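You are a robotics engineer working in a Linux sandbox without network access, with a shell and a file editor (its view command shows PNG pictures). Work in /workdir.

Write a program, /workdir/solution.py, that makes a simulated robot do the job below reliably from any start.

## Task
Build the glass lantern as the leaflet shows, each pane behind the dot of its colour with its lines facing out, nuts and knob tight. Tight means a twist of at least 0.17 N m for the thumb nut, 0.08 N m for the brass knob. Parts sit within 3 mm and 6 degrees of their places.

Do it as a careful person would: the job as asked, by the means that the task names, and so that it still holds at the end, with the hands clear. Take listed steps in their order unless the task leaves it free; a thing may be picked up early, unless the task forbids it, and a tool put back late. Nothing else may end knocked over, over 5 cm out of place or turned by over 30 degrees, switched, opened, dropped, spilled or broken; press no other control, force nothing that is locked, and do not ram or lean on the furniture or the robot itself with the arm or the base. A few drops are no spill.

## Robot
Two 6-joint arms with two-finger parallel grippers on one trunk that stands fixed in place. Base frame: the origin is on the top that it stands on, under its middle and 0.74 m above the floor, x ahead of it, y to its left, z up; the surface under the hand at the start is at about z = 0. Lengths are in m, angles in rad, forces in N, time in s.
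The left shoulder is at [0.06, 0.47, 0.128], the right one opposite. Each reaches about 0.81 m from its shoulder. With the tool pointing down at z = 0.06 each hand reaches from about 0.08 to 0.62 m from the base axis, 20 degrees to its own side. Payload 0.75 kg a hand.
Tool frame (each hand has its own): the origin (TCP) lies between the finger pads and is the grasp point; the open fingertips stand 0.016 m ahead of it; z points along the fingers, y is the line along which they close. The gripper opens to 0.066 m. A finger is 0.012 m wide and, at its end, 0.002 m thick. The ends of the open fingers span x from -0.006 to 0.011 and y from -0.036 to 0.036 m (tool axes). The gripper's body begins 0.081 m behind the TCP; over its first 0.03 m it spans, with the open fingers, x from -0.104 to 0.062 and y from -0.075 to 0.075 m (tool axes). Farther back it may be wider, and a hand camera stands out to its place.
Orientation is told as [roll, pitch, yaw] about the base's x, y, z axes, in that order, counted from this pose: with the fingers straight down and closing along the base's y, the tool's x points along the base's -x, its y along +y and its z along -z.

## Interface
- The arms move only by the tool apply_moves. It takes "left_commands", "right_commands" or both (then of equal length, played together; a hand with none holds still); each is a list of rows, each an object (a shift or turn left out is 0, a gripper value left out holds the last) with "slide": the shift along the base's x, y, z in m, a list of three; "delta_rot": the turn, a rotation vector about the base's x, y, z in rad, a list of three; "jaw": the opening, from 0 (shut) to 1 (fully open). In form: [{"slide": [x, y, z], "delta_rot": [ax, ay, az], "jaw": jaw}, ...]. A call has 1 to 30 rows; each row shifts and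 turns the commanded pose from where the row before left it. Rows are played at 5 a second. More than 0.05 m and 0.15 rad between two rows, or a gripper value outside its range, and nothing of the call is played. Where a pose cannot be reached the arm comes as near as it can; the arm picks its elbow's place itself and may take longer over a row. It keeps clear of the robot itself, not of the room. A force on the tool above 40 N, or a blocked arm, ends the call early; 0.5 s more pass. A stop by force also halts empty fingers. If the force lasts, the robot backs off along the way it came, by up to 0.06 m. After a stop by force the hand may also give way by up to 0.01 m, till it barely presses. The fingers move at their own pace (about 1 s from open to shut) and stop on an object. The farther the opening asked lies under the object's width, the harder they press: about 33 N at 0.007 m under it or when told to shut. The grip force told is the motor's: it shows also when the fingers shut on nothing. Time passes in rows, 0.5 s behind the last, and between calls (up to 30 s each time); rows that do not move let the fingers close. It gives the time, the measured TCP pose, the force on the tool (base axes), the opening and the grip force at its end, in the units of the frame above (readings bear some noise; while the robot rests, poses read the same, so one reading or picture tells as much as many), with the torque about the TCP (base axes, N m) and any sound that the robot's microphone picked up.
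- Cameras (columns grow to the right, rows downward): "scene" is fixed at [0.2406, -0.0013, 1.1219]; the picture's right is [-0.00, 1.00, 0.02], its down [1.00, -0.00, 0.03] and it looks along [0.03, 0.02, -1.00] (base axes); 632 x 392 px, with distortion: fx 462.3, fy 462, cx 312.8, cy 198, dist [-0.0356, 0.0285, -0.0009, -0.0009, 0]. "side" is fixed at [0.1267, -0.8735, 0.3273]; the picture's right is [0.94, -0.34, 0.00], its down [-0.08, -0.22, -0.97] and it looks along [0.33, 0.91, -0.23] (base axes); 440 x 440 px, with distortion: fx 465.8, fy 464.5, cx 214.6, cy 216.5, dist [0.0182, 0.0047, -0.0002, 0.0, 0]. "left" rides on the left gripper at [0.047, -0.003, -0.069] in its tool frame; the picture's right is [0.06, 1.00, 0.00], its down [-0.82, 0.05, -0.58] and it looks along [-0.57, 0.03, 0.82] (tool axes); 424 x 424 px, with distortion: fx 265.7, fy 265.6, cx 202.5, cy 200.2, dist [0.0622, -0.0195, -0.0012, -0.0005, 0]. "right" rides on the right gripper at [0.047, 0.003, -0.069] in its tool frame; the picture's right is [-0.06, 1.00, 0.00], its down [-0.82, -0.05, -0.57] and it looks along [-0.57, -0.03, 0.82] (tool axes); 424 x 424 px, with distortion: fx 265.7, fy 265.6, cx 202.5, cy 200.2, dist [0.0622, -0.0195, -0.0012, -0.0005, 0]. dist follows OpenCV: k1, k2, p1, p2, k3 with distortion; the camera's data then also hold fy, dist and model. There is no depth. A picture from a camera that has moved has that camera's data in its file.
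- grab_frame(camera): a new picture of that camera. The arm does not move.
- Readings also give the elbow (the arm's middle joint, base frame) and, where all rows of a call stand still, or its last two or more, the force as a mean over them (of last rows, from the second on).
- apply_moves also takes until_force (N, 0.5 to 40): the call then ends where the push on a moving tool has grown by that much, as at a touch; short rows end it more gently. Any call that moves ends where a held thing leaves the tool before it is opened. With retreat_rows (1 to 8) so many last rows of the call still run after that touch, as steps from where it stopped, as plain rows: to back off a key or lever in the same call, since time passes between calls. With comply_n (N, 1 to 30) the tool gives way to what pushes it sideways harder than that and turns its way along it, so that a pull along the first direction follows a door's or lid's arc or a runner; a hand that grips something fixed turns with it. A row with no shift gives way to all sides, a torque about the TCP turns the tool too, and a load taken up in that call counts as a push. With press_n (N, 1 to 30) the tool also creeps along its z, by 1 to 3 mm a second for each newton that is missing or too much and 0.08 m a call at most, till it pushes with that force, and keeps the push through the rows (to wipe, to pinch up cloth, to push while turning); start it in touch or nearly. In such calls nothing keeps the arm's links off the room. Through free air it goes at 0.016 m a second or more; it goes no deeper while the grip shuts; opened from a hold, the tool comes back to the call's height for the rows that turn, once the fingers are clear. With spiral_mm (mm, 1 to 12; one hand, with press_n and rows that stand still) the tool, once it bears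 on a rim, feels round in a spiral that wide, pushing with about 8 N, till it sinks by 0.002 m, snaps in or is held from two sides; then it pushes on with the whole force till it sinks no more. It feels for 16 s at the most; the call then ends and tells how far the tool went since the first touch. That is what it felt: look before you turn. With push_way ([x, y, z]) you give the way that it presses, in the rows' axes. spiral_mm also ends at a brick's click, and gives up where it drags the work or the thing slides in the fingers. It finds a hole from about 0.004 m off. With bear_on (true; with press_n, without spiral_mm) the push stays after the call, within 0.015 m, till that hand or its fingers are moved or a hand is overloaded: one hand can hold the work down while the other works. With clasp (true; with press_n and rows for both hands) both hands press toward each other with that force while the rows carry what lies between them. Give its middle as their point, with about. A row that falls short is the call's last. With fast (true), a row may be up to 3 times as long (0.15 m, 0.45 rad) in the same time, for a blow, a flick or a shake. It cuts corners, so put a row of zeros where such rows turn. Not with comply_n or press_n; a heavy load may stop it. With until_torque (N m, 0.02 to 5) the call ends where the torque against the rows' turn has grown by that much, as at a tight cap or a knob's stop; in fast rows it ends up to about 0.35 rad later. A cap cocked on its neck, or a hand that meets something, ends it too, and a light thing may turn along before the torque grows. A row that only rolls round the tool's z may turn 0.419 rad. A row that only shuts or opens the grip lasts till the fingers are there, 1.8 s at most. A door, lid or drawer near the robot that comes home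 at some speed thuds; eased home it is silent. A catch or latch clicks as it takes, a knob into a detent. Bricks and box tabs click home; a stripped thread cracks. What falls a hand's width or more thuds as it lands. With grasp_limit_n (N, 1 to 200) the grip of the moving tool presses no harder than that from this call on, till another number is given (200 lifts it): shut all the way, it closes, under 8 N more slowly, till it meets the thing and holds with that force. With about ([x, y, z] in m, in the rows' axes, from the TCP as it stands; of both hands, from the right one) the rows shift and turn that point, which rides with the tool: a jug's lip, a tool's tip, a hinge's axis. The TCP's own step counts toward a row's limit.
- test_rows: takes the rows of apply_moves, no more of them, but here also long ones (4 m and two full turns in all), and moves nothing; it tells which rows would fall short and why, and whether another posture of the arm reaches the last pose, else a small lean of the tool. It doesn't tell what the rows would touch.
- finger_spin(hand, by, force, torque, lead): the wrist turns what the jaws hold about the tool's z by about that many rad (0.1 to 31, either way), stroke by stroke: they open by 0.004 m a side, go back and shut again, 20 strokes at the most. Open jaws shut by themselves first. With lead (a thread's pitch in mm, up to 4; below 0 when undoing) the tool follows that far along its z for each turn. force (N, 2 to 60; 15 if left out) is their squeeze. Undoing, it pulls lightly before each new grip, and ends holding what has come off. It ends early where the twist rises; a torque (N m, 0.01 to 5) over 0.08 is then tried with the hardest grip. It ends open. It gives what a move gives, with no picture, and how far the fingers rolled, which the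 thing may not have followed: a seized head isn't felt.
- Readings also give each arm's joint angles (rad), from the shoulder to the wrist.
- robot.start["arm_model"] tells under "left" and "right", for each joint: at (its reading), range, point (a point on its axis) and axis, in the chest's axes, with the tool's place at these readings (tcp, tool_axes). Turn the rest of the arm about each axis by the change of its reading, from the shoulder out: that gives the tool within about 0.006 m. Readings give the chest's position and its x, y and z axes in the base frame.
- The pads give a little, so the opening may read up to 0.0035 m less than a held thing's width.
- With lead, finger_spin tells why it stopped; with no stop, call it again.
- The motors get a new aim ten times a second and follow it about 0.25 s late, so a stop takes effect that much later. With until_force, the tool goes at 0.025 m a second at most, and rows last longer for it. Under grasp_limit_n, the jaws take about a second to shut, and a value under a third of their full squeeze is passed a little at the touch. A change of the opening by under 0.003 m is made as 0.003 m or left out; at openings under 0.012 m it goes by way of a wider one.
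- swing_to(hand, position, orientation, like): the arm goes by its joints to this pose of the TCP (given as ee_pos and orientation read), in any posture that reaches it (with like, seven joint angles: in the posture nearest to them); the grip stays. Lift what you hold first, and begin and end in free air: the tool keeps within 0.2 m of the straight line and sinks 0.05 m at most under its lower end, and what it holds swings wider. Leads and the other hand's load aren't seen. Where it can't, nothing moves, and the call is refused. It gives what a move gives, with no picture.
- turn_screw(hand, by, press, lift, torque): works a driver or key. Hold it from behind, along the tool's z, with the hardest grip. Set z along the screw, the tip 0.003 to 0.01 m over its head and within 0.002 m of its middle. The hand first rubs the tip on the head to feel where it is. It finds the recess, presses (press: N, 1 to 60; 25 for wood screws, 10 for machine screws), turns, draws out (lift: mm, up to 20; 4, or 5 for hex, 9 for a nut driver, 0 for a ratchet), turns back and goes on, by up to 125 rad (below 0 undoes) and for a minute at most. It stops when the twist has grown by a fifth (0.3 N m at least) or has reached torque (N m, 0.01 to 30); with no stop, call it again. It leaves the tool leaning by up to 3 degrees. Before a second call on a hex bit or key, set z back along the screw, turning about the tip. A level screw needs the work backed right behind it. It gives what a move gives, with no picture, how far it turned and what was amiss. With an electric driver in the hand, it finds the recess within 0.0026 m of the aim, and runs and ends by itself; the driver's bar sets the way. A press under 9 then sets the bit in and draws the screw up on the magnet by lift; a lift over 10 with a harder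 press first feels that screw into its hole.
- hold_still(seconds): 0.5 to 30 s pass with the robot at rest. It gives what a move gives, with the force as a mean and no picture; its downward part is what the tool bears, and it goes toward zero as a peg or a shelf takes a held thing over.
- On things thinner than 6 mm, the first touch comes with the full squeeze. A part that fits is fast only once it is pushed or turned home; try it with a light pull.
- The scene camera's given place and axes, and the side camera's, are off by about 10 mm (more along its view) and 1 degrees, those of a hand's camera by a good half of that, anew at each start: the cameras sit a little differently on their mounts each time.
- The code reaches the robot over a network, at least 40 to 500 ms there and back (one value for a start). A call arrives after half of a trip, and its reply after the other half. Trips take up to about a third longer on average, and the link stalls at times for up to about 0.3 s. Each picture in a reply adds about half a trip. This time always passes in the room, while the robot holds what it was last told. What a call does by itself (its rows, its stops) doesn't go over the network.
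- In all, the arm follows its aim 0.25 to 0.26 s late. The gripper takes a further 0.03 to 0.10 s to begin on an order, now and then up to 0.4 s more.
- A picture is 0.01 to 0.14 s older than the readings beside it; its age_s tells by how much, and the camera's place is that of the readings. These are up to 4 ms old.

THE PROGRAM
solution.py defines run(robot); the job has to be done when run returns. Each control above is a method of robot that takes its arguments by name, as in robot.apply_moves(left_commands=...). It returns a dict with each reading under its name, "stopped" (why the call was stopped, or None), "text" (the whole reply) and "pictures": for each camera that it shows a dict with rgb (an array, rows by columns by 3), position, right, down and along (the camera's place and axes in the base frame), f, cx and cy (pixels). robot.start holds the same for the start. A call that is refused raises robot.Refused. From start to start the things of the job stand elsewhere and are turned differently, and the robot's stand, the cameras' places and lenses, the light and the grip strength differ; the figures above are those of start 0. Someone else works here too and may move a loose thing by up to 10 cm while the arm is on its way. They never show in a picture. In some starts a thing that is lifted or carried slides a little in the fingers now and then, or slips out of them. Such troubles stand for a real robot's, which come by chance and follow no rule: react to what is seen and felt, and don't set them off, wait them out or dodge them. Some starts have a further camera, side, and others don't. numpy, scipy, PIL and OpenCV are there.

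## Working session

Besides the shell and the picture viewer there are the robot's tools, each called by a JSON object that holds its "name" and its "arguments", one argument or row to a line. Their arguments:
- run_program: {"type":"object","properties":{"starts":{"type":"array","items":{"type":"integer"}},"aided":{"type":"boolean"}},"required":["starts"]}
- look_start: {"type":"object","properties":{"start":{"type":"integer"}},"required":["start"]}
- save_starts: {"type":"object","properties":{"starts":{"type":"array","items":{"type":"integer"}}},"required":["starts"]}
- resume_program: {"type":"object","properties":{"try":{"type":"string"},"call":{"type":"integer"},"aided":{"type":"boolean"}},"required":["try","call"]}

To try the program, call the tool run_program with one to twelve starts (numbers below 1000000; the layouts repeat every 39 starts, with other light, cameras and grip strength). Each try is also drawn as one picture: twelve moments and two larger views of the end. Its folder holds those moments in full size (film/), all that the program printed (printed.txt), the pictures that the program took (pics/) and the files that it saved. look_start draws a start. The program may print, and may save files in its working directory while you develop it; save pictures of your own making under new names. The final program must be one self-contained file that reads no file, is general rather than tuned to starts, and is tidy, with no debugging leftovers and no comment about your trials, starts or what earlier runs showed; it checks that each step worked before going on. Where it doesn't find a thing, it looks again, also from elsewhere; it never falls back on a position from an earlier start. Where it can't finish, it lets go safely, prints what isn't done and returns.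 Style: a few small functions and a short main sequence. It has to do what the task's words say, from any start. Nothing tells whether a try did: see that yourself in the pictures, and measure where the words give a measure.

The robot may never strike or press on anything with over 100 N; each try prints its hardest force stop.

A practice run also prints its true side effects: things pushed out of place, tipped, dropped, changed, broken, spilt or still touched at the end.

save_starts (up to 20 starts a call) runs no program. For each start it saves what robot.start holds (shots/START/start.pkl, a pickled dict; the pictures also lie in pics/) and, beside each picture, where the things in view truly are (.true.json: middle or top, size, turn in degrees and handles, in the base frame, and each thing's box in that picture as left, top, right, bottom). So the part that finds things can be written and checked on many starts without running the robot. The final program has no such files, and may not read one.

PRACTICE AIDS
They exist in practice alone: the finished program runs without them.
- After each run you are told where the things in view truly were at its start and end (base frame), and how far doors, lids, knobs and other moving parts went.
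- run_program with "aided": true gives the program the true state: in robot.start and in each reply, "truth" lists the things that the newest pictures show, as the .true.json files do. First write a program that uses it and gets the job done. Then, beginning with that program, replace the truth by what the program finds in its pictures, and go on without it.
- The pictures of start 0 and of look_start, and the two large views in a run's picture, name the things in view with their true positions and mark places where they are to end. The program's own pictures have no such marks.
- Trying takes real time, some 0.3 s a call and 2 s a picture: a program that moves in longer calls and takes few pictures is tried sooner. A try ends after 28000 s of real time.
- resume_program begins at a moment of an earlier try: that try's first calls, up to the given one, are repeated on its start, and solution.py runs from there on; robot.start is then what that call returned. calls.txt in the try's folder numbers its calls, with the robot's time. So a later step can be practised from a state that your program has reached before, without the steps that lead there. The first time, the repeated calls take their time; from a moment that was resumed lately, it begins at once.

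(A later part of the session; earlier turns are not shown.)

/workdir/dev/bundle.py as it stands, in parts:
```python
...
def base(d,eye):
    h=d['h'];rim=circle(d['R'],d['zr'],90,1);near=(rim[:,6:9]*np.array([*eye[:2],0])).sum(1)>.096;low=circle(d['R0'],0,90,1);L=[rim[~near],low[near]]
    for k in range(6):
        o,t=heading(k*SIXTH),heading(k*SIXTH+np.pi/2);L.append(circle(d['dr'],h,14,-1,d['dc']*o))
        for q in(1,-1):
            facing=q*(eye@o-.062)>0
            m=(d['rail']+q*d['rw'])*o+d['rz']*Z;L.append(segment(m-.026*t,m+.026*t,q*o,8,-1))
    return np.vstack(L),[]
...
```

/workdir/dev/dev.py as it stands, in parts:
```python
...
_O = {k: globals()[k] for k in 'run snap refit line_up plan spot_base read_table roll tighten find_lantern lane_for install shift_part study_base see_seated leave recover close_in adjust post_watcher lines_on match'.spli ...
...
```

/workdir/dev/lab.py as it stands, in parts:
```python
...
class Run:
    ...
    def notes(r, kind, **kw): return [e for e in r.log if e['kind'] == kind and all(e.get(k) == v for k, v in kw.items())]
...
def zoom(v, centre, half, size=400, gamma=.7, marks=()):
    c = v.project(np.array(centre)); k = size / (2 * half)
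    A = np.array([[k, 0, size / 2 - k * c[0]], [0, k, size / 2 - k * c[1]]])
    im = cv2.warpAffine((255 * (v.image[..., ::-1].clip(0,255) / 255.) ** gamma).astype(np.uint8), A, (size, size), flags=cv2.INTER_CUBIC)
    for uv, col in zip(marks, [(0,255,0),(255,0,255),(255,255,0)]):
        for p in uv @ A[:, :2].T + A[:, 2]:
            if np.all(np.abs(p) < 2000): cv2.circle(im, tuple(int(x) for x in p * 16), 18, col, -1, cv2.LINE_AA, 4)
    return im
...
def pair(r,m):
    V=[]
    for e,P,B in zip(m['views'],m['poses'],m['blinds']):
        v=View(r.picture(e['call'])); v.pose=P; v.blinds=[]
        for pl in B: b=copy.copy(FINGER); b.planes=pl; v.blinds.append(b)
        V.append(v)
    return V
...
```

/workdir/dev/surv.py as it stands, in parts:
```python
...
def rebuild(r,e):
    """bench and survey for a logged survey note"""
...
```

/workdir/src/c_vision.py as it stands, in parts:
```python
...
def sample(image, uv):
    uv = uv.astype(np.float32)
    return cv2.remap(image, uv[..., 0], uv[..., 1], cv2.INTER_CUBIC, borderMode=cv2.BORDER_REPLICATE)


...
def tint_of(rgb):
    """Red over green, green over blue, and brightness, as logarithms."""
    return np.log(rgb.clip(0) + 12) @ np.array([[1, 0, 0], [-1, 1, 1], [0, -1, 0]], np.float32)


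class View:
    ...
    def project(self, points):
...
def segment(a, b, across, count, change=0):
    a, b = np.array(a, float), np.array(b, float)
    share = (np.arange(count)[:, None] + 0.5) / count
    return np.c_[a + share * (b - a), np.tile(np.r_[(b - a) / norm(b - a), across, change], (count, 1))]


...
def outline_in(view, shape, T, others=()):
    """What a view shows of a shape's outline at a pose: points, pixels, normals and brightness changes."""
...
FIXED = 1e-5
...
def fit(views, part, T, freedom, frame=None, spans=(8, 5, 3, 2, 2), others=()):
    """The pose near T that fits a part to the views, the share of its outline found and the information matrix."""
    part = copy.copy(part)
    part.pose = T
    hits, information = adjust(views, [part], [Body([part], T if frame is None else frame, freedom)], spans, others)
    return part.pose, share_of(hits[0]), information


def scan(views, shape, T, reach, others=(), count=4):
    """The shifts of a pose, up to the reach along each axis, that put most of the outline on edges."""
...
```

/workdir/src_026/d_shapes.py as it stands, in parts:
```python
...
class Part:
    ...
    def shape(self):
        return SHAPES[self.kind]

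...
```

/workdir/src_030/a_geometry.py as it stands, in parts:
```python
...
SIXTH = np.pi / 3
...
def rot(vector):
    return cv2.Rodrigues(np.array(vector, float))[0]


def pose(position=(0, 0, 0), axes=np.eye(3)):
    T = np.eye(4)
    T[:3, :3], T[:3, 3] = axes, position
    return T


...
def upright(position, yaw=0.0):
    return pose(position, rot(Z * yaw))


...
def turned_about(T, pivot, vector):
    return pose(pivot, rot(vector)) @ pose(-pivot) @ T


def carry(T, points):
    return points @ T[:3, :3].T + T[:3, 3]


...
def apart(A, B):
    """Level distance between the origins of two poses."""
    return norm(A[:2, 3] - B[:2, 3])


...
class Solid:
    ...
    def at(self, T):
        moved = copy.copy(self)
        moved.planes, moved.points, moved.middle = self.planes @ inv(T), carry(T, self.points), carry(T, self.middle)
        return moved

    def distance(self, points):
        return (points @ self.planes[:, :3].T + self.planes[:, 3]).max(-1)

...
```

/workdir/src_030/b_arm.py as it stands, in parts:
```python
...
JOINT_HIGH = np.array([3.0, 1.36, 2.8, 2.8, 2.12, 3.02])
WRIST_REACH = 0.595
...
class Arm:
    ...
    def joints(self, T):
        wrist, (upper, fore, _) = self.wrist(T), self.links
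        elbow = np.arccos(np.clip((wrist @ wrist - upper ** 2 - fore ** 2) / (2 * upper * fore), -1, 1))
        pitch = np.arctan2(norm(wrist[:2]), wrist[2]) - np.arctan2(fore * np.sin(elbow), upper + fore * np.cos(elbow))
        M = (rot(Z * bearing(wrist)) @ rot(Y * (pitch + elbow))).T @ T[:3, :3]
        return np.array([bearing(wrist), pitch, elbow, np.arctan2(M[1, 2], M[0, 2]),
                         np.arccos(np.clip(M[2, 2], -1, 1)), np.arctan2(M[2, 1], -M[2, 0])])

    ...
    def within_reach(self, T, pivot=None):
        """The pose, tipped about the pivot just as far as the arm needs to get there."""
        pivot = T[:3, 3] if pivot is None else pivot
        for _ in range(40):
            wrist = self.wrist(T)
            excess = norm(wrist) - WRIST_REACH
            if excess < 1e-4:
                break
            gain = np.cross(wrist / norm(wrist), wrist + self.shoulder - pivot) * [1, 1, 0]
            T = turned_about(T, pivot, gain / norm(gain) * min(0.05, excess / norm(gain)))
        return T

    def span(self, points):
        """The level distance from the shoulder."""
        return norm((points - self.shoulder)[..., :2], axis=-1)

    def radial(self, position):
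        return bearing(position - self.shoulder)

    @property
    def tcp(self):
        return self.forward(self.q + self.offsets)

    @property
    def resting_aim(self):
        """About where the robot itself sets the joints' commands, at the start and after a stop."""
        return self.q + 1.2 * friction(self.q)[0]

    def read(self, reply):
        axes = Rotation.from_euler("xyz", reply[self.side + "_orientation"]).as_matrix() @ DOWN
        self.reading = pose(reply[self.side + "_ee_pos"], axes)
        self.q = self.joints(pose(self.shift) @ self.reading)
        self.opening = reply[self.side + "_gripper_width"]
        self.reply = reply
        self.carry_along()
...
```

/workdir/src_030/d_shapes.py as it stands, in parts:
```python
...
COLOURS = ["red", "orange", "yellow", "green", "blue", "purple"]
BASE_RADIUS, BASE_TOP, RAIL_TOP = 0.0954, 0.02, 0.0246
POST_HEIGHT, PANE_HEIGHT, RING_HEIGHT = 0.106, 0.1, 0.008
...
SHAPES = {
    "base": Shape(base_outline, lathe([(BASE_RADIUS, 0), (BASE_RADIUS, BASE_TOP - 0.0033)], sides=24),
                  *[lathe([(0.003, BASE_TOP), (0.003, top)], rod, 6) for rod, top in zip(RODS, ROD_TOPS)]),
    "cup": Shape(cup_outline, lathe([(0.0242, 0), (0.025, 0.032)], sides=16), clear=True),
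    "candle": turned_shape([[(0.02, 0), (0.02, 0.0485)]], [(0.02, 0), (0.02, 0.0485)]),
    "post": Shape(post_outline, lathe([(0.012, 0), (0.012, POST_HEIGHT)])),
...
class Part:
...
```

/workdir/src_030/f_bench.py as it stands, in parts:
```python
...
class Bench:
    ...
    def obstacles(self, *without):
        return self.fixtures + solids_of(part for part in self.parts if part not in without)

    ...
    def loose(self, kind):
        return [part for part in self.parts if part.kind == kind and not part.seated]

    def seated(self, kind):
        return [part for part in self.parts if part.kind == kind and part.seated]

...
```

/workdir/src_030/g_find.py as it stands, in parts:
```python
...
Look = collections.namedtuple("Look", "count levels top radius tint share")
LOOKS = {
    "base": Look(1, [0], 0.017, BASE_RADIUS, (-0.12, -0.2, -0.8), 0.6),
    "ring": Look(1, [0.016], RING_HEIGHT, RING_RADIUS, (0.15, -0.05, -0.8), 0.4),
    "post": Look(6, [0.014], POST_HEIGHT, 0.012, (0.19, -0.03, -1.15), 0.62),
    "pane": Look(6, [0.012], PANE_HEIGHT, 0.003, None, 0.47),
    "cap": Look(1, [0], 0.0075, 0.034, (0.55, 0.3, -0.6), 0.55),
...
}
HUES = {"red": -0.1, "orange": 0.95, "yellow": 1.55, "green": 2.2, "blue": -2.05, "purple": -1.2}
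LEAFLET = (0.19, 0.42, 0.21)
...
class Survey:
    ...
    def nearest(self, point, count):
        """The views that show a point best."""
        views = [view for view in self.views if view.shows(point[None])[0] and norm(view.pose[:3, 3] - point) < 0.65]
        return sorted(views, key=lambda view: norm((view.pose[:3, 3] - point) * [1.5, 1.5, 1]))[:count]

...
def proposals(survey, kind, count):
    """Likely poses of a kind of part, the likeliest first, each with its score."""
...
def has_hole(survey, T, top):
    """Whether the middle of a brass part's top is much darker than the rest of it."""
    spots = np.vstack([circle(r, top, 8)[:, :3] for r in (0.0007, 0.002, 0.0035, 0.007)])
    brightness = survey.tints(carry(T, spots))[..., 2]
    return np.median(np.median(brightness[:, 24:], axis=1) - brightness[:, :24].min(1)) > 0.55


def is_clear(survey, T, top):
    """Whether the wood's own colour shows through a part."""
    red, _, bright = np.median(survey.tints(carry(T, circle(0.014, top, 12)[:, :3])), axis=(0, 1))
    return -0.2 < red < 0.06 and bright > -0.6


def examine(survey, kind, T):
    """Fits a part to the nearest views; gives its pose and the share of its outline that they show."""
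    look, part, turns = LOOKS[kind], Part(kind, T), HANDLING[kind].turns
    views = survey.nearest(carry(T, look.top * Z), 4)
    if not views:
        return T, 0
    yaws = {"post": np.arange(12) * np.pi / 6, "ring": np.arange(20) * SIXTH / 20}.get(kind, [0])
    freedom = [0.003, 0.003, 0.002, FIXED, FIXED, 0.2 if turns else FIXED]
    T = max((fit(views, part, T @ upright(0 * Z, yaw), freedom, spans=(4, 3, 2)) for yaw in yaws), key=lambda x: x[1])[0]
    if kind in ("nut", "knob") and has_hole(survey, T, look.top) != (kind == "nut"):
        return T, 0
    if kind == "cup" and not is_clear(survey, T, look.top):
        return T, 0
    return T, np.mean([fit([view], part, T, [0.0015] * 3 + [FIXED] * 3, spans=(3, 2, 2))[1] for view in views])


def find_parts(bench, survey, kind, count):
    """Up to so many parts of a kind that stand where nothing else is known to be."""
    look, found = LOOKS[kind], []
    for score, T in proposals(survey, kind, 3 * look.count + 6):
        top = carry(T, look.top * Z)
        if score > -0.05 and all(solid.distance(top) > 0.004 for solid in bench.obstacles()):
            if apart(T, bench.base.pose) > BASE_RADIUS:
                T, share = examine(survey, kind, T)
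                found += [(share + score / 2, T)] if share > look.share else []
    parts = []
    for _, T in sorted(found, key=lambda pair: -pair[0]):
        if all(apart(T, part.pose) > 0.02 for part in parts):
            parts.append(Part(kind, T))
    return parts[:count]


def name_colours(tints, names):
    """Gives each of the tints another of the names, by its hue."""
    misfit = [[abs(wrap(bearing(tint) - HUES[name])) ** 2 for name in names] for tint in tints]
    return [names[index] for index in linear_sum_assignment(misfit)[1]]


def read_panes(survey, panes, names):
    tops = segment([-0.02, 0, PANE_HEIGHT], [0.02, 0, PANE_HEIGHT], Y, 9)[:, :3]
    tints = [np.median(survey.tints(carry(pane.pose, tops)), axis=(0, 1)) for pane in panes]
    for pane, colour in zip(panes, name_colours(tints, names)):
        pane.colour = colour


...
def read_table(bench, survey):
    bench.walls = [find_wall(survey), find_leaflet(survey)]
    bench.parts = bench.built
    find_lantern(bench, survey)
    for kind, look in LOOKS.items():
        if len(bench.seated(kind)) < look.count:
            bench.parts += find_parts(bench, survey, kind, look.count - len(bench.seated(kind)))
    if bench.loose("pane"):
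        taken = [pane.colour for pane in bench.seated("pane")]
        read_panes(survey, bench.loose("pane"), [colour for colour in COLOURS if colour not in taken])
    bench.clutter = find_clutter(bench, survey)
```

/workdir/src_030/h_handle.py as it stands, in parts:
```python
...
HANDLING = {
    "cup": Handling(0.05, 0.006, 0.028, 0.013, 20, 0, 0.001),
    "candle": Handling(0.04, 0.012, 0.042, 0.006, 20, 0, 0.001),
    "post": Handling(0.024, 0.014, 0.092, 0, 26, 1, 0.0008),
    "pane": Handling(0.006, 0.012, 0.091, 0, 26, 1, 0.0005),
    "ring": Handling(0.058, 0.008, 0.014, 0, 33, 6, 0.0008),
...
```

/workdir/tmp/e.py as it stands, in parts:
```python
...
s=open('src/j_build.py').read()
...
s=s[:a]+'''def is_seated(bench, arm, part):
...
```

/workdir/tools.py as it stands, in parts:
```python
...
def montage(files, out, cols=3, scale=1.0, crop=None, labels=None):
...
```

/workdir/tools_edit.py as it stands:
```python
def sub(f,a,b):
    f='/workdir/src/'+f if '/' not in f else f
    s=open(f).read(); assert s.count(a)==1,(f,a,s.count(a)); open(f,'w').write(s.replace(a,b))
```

```bash
cd /workdir && python3 - <<'E'
from tools_edit import sub
# --- arm: tip for the wrist joint as well
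sub('src/b_arm.py','''            excess = norm(wrist) - WRIST_REACH
            if excess < 1e-4:
                break
            gain = np.cross(wrist / norm(wrist), wrist + self.shoulder - pivot) * [1, 1, 0]
            T = turned_about(T, pivot, gain / norm(gain) * min(0.05, excess / norm(gain)))
        return T
''','''            excess = norm(wrist) - WRIST_REACH
            if excess > 1e-4:
                gain = np.cross(wrist / norm(wrist), wrist + self.shoulder - pivot) * [1, 1, 0]
                T = turned_about(T, pivot, gain / norm(gain) * min(0.05, excess / norm(gain)))
                continue
            q = self.joints(T)
            overbent = q[4] - self.offsets[4] - JOINT_HIGH[4]
            if overbent < 0:
                break
            T = turned_about(T, pivot, T[:3, :3] @ rot(-q[5] * Z) @ Y * -min(0.05, overbent + 0.002))
        return T
''')
sub('src/b_arm.py','''"""The pose, tipped about the pivot just as far as the arm needs to get there."""''','''"""The pose, tipped about the pivot just as far as the arm's length and the bend of its wrist need."""''')
# --- parts
sub('src/d_shapes.py','''    @property
    def solids(self):
        return [solid.at(self.pose) for solid in self.shape.solids]
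''','''    @property
    def solids(self):
        return [solid.at(self.pose) for solid in self.shape.solids]

    @property
    def lying(self):
        return self.pose[2, 2] < 0.3
''')
# --- finding
sub('src/g_find.py','''"ring": Look(1, [0.016],''','''"ring": Look(1, [0, 0.016],''')
sub('src/g_find.py','''"post": Look(6, [0.014], POST_HEIGHT, 0.012, (0.19, -0.03, -1.15), 0.62),''','''"post": Look(6, [0, 0.014], POST_HEIGHT, 0.012, (0.19, -0.03, -1.15), 0.5),''')
sub('src/g_find.py','''def examine(survey, kind, T):
    """Fits a part to the nearest views; gives its pose and the share of its outline that they show."""
    look, part, turns = LOOKS[kind], Part(kind, T), HANDLING[kind].turns
    views = survey.nearest(carry(T, look.top * Z), 4)
    if not views:
        return T, 0
    yaws = {"post": np.arange(12) * np.pi / 6, "ring": np.arange(20) * SIXTH / 20}.get(kind, [0])
    freedom = [0.003, 0.003, 0.002, FIXED, FIXED, 0.2 if turns else FIXED]
    T = max((fit(views, part, T @ upright(0 * Z, yaw), freedom, spans=(4, 3, 2)) for yaw in yaws), key=lambda x: x[1])[0]
    if kind in ("nut", "knob") and has_hole(survey, T, look.top) != (kind == "nut"):
        return T, 0
    if kind == "cup" and not is_clear(survey, T, look.top):
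        return T, 0
    return T, np.mean([fit([view], part, T, [0.0015] * 3 + [FIXED] * 3, spans=(3, 2, 2))[1] for view in views])
''','''def groove_mark(view, T):
    """How clearly a groove shows in a post's top where its pose has none."""
    corners = np.array([(-0.0107, 0.0035), (-0.006, 0.0035), (-0.006, -0.0035), (-0.0107, -0.0035)])
    corners, steps = np.c_[corners, np.full(4, POST_HEIGHT)], []
    for a, b in zip(corners, corners[1:]):
        wall, across = np.linspace(a, b, 6)[1:-1], 0.0013 * np.cross(b - a, Z) / norm(b - a)
        sides = tint_of(sample(view.image, view.project(carry(T, np.array([wall + across, wall - across]))))).mean(1)
        steps.append(norm(sides[0] - sides[1]))
    return np.sqrt(steps).mean()


def groove_turn(sights):
    """The turn that puts both grooves of a post right, given views with poses that have at least one right."""
    return min((0, 2 * SIXTH, -2 * SIXTH), key=lambda turn: sum(groove_mark(view, T @ upright(0 * Z, turn)) for view, T in sights))


def best_fit(views, part, starts):
    """Fits a resting part to the views from each start. Gives the best pose, and each view's own pose and share."""
    freedom = [0.003, 0.003, 0.002, FIXED, FIXED, 0.2 if HANDLING[part.kind].turns or part.lying else FIXED]
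    T = max((fit(views, part, T, freedom, pose(T[:3, 3]), (4, 3, 2)) for T in starts), key=lambda x: x[1])[0]
    return T, *zip(*[fit([view], part, T, [0.0015] * 3 + [FIXED] * 3, spans=(3, 2, 2))[:2] for view in views])


def examine(survey, kind, T):
    """Fits a standing part to the nearest views; gives its pose and the share of its outline that they show."""
    top = LOOKS[kind].top
    views = survey.nearest(carry(T, top * Z), 4)
    yaws = {"post": np.arange(12) * np.pi / 6, "ring": np.arange(20) * SIXTH / 20}.get(kind, [0])
    T, poses, shares = best_fit(views, Part(kind, T), [T @ upright(0 * Z, yaw) for yaw in yaws])
    if kind == "post":
        T = T @ upright(0 * Z, groove_turn(list(zip(views, poses))))
    if kind in BRASS and has_hole(survey, T, top) != (kind == "nut") or kind == "cup" and not is_clear(survey, T, top):
        return T, 0
    return T, np.mean(shares)


def examine_lying(survey, kind, T):
    """The same for a part that has fallen on its side."""
    look = LOOKS[kind]
    views = survey.nearest(carry(T, look.top * Z), 4)
    toppled = pose(0.012 * Z, rot(Y * np.pi / 2)) @ pose(-0.6 * look.top * Z)
    starts = [upright(T[:3, 3], yaw) @ toppled for yaw in np.arange(16) * np.pi / 8]
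    starts = [scan(views, SHAPES[kind], start, [0.009, 0.009, 0], count=1)[0] for start in starts]
    T, _, shares = best_fit(views, Part(kind, toppled), starts)
    return T, np.mean(shares)
''')
sub('src/g_find.py','''def find_parts(bench, survey, kind, count):
    """Up to so many parts of a kind that stand where nothing else is known to be."""
    look, found = LOOKS[kind], []
    for score, T in proposals(survey, kind, 3 * look.count + 6):
        top = carry(T, look.top * Z)
        if score > -0.05 and all(solid.distance(top) > 0.004 for solid in bench.obstacles()):
            if apart(T, bench.base.pose) > BASE_RADIUS:
                T, share = examine(survey, kind, T)
                found += [(share + score / 2, T)] if share > look.share else []
    parts = []
    for _, T in sorted(found, key=lambda pair: -pair[0]):
        if all(apart(T, part.pose) > 0.02 for part in parts):
            parts.append(Part(kind, T))
    return parts[:count]
''','''def find_parts(bench, survey, kind, examine):
    """Looks for the parts of a kind that are still missing, wherever nothing else is known to be."""
    look, found = LOOKS[kind], []
    missing = look.count - len(bench.seated(kind) + bench.loose(kind))
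    for score, T in proposals(survey, kind, 4 * look.count + 8) if missing else ():
        top = carry(T, look.top * Z)
        if score > -0.05 and all(solid.distance(top) > 0.004 for solid in bench.obstacles()):
            if apart(T, bench.base.pose) > BASE_RADIUS and survey.nearest(top, 1):
                T, share = examine(survey, kind, T)
                found += [(share + score / 2, T)] if share > look.share else []
    parts = []
    for _, T in sorted(found, key=lambda pair: -pair[0]):
        if all(apart(T, part.pose) > 0.02 for part in parts):
            parts.append(Part(kind, T))
    bench.parts += parts[:missing]
''')
sub('src/g_find.py','''    for kind, look in LOOKS.items():
        if len(bench.seated(kind)) < look.count:
            bench.parts += find_parts(bench, survey, kind, look.count - len(bench.seated(kind)))
''','''    for kind in LOOKS:
        find_parts(bench, survey, kind, examine)
    for kind in BRASS:
        find_parts(bench, survey, kind, examine_lying)
''')
sub('src/g_find.py','''def read_panes(survey, panes, names):
    tops = segment([-0.02, 0, PANE_HEIGHT], [0.02, 0, PANE_HEIGHT], Y, 9)[:, :3]
    tints = [np.median(survey.tints(carry(pane.pose, tops)), axis=(0, 1)) for pane in panes]
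    for pane, colour in zip(panes, name_colours(tints, names)):
        pane.colour = colour
''','''def pane_colours(survey, panes, names):
    tops = segment([-0.02, 0, PANE_HEIGHT], [0.02, 0, PANE_HEIGHT], Y, 9)[:, :3]
    return name_colours([np.median(survey.tints(carry(pane.pose, tops)), axis=(0, 1)) for pane in panes], names)
''')
sub('src/g_find.py','''        taken = [pane.colour for pane in bench.seated("pane")]
        read_panes(survey, bench.loose("pane"), [colour for colour in COLOURS if colour not in taken])
''','''        left = [colour for colour in COLOURS if colour not in [pane.colour for pane in bench.seated("pane")]]
        for pane, colour in zip(bench.loose("pane"), pane_colours(survey, bench.loose("pane"), left)):
            pane.colour = colour
''')
sub('src/g_find.py','''HUES = {''','''BRASS = ("nut", "knob")
HUES = {''')
E
./build.sh dev/hooks.py dev/dev.py; grep -n "RECOVER\|STOCK\|Trouble" runs/028_start67/printed.txt | cut -c1-200
```

```text
2146 solution.py
19:103 STOCK complete 44s ring(567,299,13) cap(605,-361,0) candle(514,-228,0) cup(215,-115,0) nut(208,285,13) nut(175,9,0) nut(206,226,14) knob(504,-406,-1)
26:Trouble: the fingers missed the cup
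27:110 RECOVER
28:182 STOCK complete 21s ring(566,299,14) cap(605,-361,0) candle(514,-229,0) cup(216,-49,-1) nut(174,9,0) nut(209,285,13) nut(207,225,13) knob(504,-406,0)
47:286 STOCK complete 18s ring(566,299,14) cap(605,-361,-1) candle(514,-228,0) cup(216,-49,0) nut(207,225,13) nut(175,9,-1) nut(208,286,14) knob(504,-406,-1)
92:450 STOCK complete 20s ring(566,299,14) cap(605,-361,0) candle(514,-229,0) cup(126,-188,0) nut(110,133,0) nut(207,225,13) nut(208,286,14) knob(504,-406,-1)
571:Trouble: the lantern is no longer where it was seen
572:1431 RECOVER
573:1504 STOCK complete 4s cap(605,-361,0) knob(504,-406,0)
577:Trouble: the lantern is no longer where it was seen
578:1508 RECOVER
579:1581 STOCK complete 4s cap(605,-361,0) knob(504,-406,0)
583:Trouble: the lantern is no longer where it was seen
584:1585 RECOVER
585:1658 STOCK complete 5s cap(605,-361,0) knob(504,-406,-1)
589:Trouble: the lantern is no longer where it was seen
```

```bash
cd /workdir && grep -H "STOCK.*'nut'" runs/02[89]*/printed.txt runs/030*/printed.txt | cut -c1-200 | head
```

```text
runs/028_start75/printed.txt:185 STOCK {'nut': -1} 26s ring(572,359,15) cap(503,-327,1) candle(405,-107,1) cup(412,-311,0) nut(200,434,14) nut(193,362,14) knob(358,-207,0)
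runs/028_start75/printed.txt:288 STOCK {'nut': -1} 16s ring(572,359,15) cap(503,-327,1) candle(404,-107,1) cup(412,-311,0) nut(200,434,13) nut(192,361,14) knob(358,-208,0)
runs/028_start75/printed.txt:418 STOCK {'nut': -1} 20s ring(572,358,15) cap(503,-326,1) candle(403,-107,1) cup(412,-311,1) nut(193,362,14) nut(200,433,14) knob(358,-208,0)
runs/028_start75/printed.txt:1269 STOCK {'pane': -1, 'nut': -1} 11s ring(571,358,15) cap(502,-326,2) nut(199,434,13) nut(191,362,14) knob(357,-207,0)
```

```bash
cd /workdir && cat > tmp/a.py <<'E'
from dev.surv import *
import time
r=Run('028_start75'); ims=[]
for e in r.notes('survey')[1:]:
    b,S=rebuild(r,e); t=time.time()
    ex=s.examine_lying
    def el(S,kind,T):
        out=ex(S,kind,T); print('   lying',kind,T[:3,3].round(3),'->',out[0][:3,3].round(3),'%.2f'%out[1]); return out
    s.examine_lying=el
    s._O['read_table'](b,S); s.examine_lying=ex
    print(e['call'],'%.0fs'%(time.time()-t),[(p.kind,p.lying,p.pose[:3,3].round(3)) for p in b.loose('nut')])
    for p in b.loose('nut'):
        if p.lying:
            for v in S.nearest(p.pose[:3,3],4): ims.append(zoom(v,p.pose[:3,3],30,300,marks=[outline_in(v,p.shape,p.pose)[1]]))
montage(ims,'tmp/m1.png',4)
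E
./py tmp/a.py
```

```text
  0 LANTERN -0.1 -0.3 0.4 0.0 0.0 0.1 1s
   lying nut [0.14  0.132 0.   ] -> [0.143 0.133 0.01 ] 0.82
   lying nut [0.142 0.136 0.014] -> [0.135 0.131 0.019] 0.55
   lying nut [ 0.078 -0.324  0.   ] -> [ 0.086 -0.323  0.011] 0.36
185 23s [('nut', np.False_, array([0.201, 0.434, 0.014])), ('nut', np.False_, array([0.193, 0.362, 0.015])), ('nut', np.True_, array([0.143, 0.133, 0.01 ]))]
  0 LANTERN -0.2 -0.1 -0.0 0.0 0.0 0.1 1s
   lying nut [0.138 0.134 0.   ] -> [0.144 0.134 0.011] 0.86
   lying nut [0.138 0.142 0.014] -> [0.132 0.132 0.024] 0.60
288 25s [('nut', np.False_, array([0.201, 0.434, 0.013])), ('nut', np.False_, array([0.193, 0.362, 0.015])), ('nut', np.True_, array([0.144, 0.134, 0.011]))]
  0 LANTERN -0.0 -0.1 0.3 0.0 -0.0 0.0 1s
   lying nut [0.138 0.132 0.   ] -> [0.143 0.134 0.011] 0.79
   lying nut [0.142 0.136 0.014] -> [0.143 0.139 0.023] 0.49
   lying nut [ 0.08 -0.34  0.  ] -> [ 0.09  -0.334  0.013] 0.32
418 24s [('nut', np.False_, array([0.2  , 0.434, 0.014])), ('nut', np.False_, array([0.193, 0.363, 0.014])), ('nut', np.True_, array([0.143, 0.134, 0.011]))]
  0 LANTERN 0.2 0.0 0.2 0.0 0.0 -0.1 1s
   lying nut [0.136 0.132 0.   ] -> [0.143 0.134 0.011] 0.81
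   lying nut [0.142 0.136 0.014] -> [0.137 0.122 0.025] 0.63
   lying nut [ 0.094 -0.348  0.   ] -> [ 0.098 -0.342  0.01 ] 0.24
   lying nut [0.332 0.428 0.   ] -> [0.331 0.429 0.013] 0.37
   lying nut [ 0.096 -0.342  0.014] -> [ 0.095 -0.344  0.026] 0.20
1269 16s [('nut', np.False_, array([0.199, 0.435, 0.014])), ('nut', np.False_, array([0.192, 0.362, 0.015])), ('nut', np.True_, array([0.143, 0.134, 0.011]))]
```

View /workdir/tmp/m1.png

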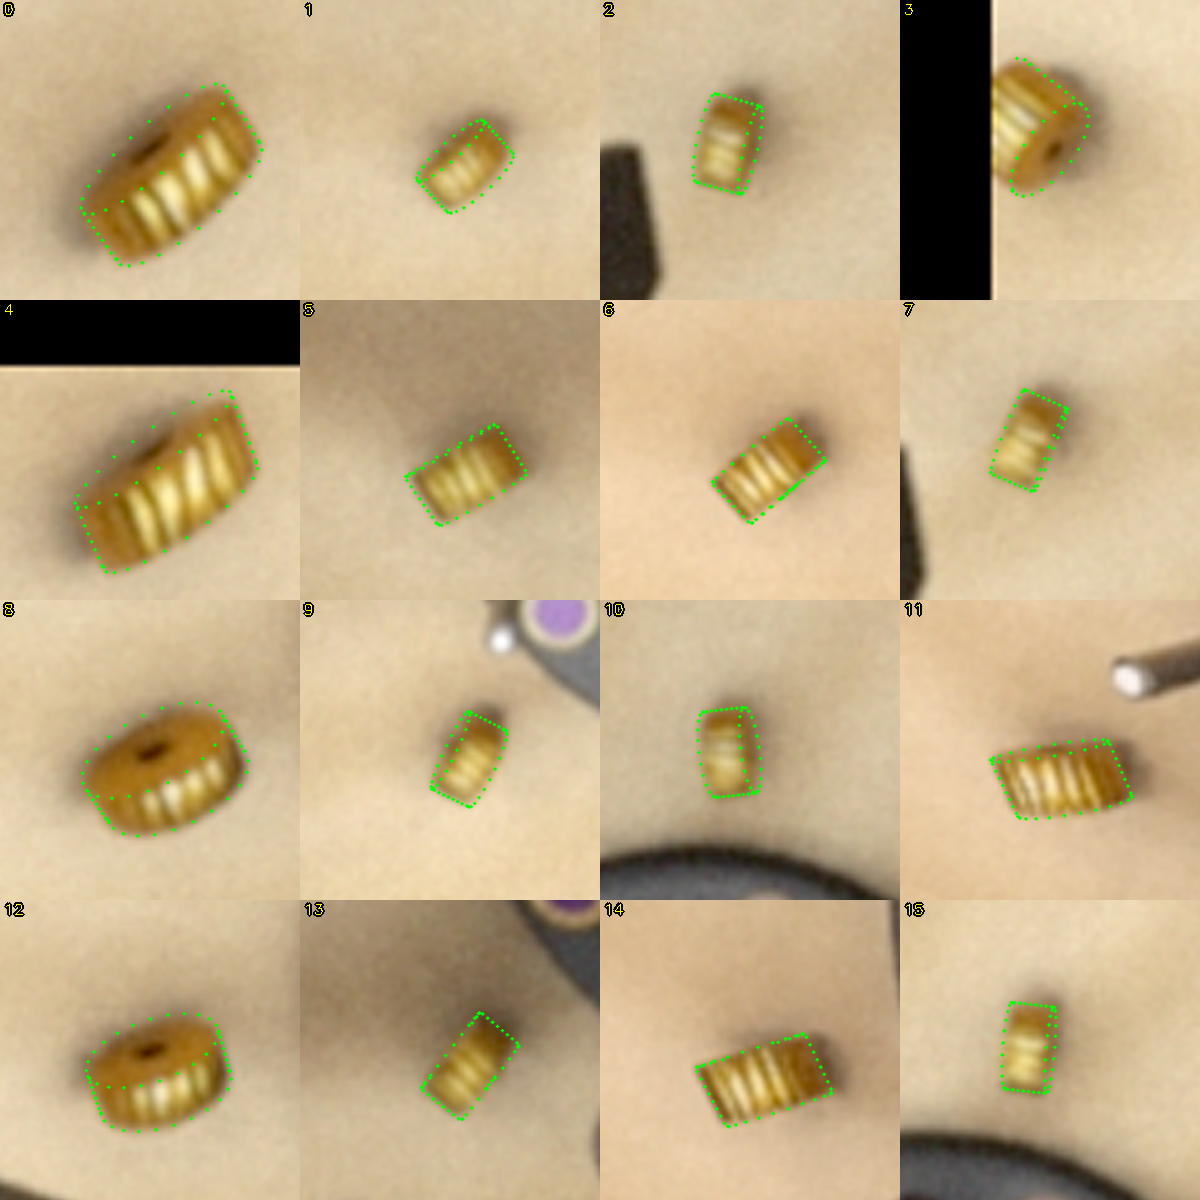

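```bash
cd /workdir && wc -l src/*.py && cat build.sh
```

```text
  141 src/a_geometry.py
  200 src/b_arm.py
  200 src/c_vision.py
  126 src/d_shapes.py
   65 src/e_calibrate.py
  115 src/f_bench.py
  317 src/g_find.py
  228 src/h_handle.py
  151 src/i_base.py
  400 src/j_build.py
 1943 total
#!/bin/bash
# usage: build.sh [dev files...]   (no argument: the final program)
cd /workdir; cat src/*.py "$@" > solution.py; python3 -m py_compile solution.py && wc -l solution.py
```

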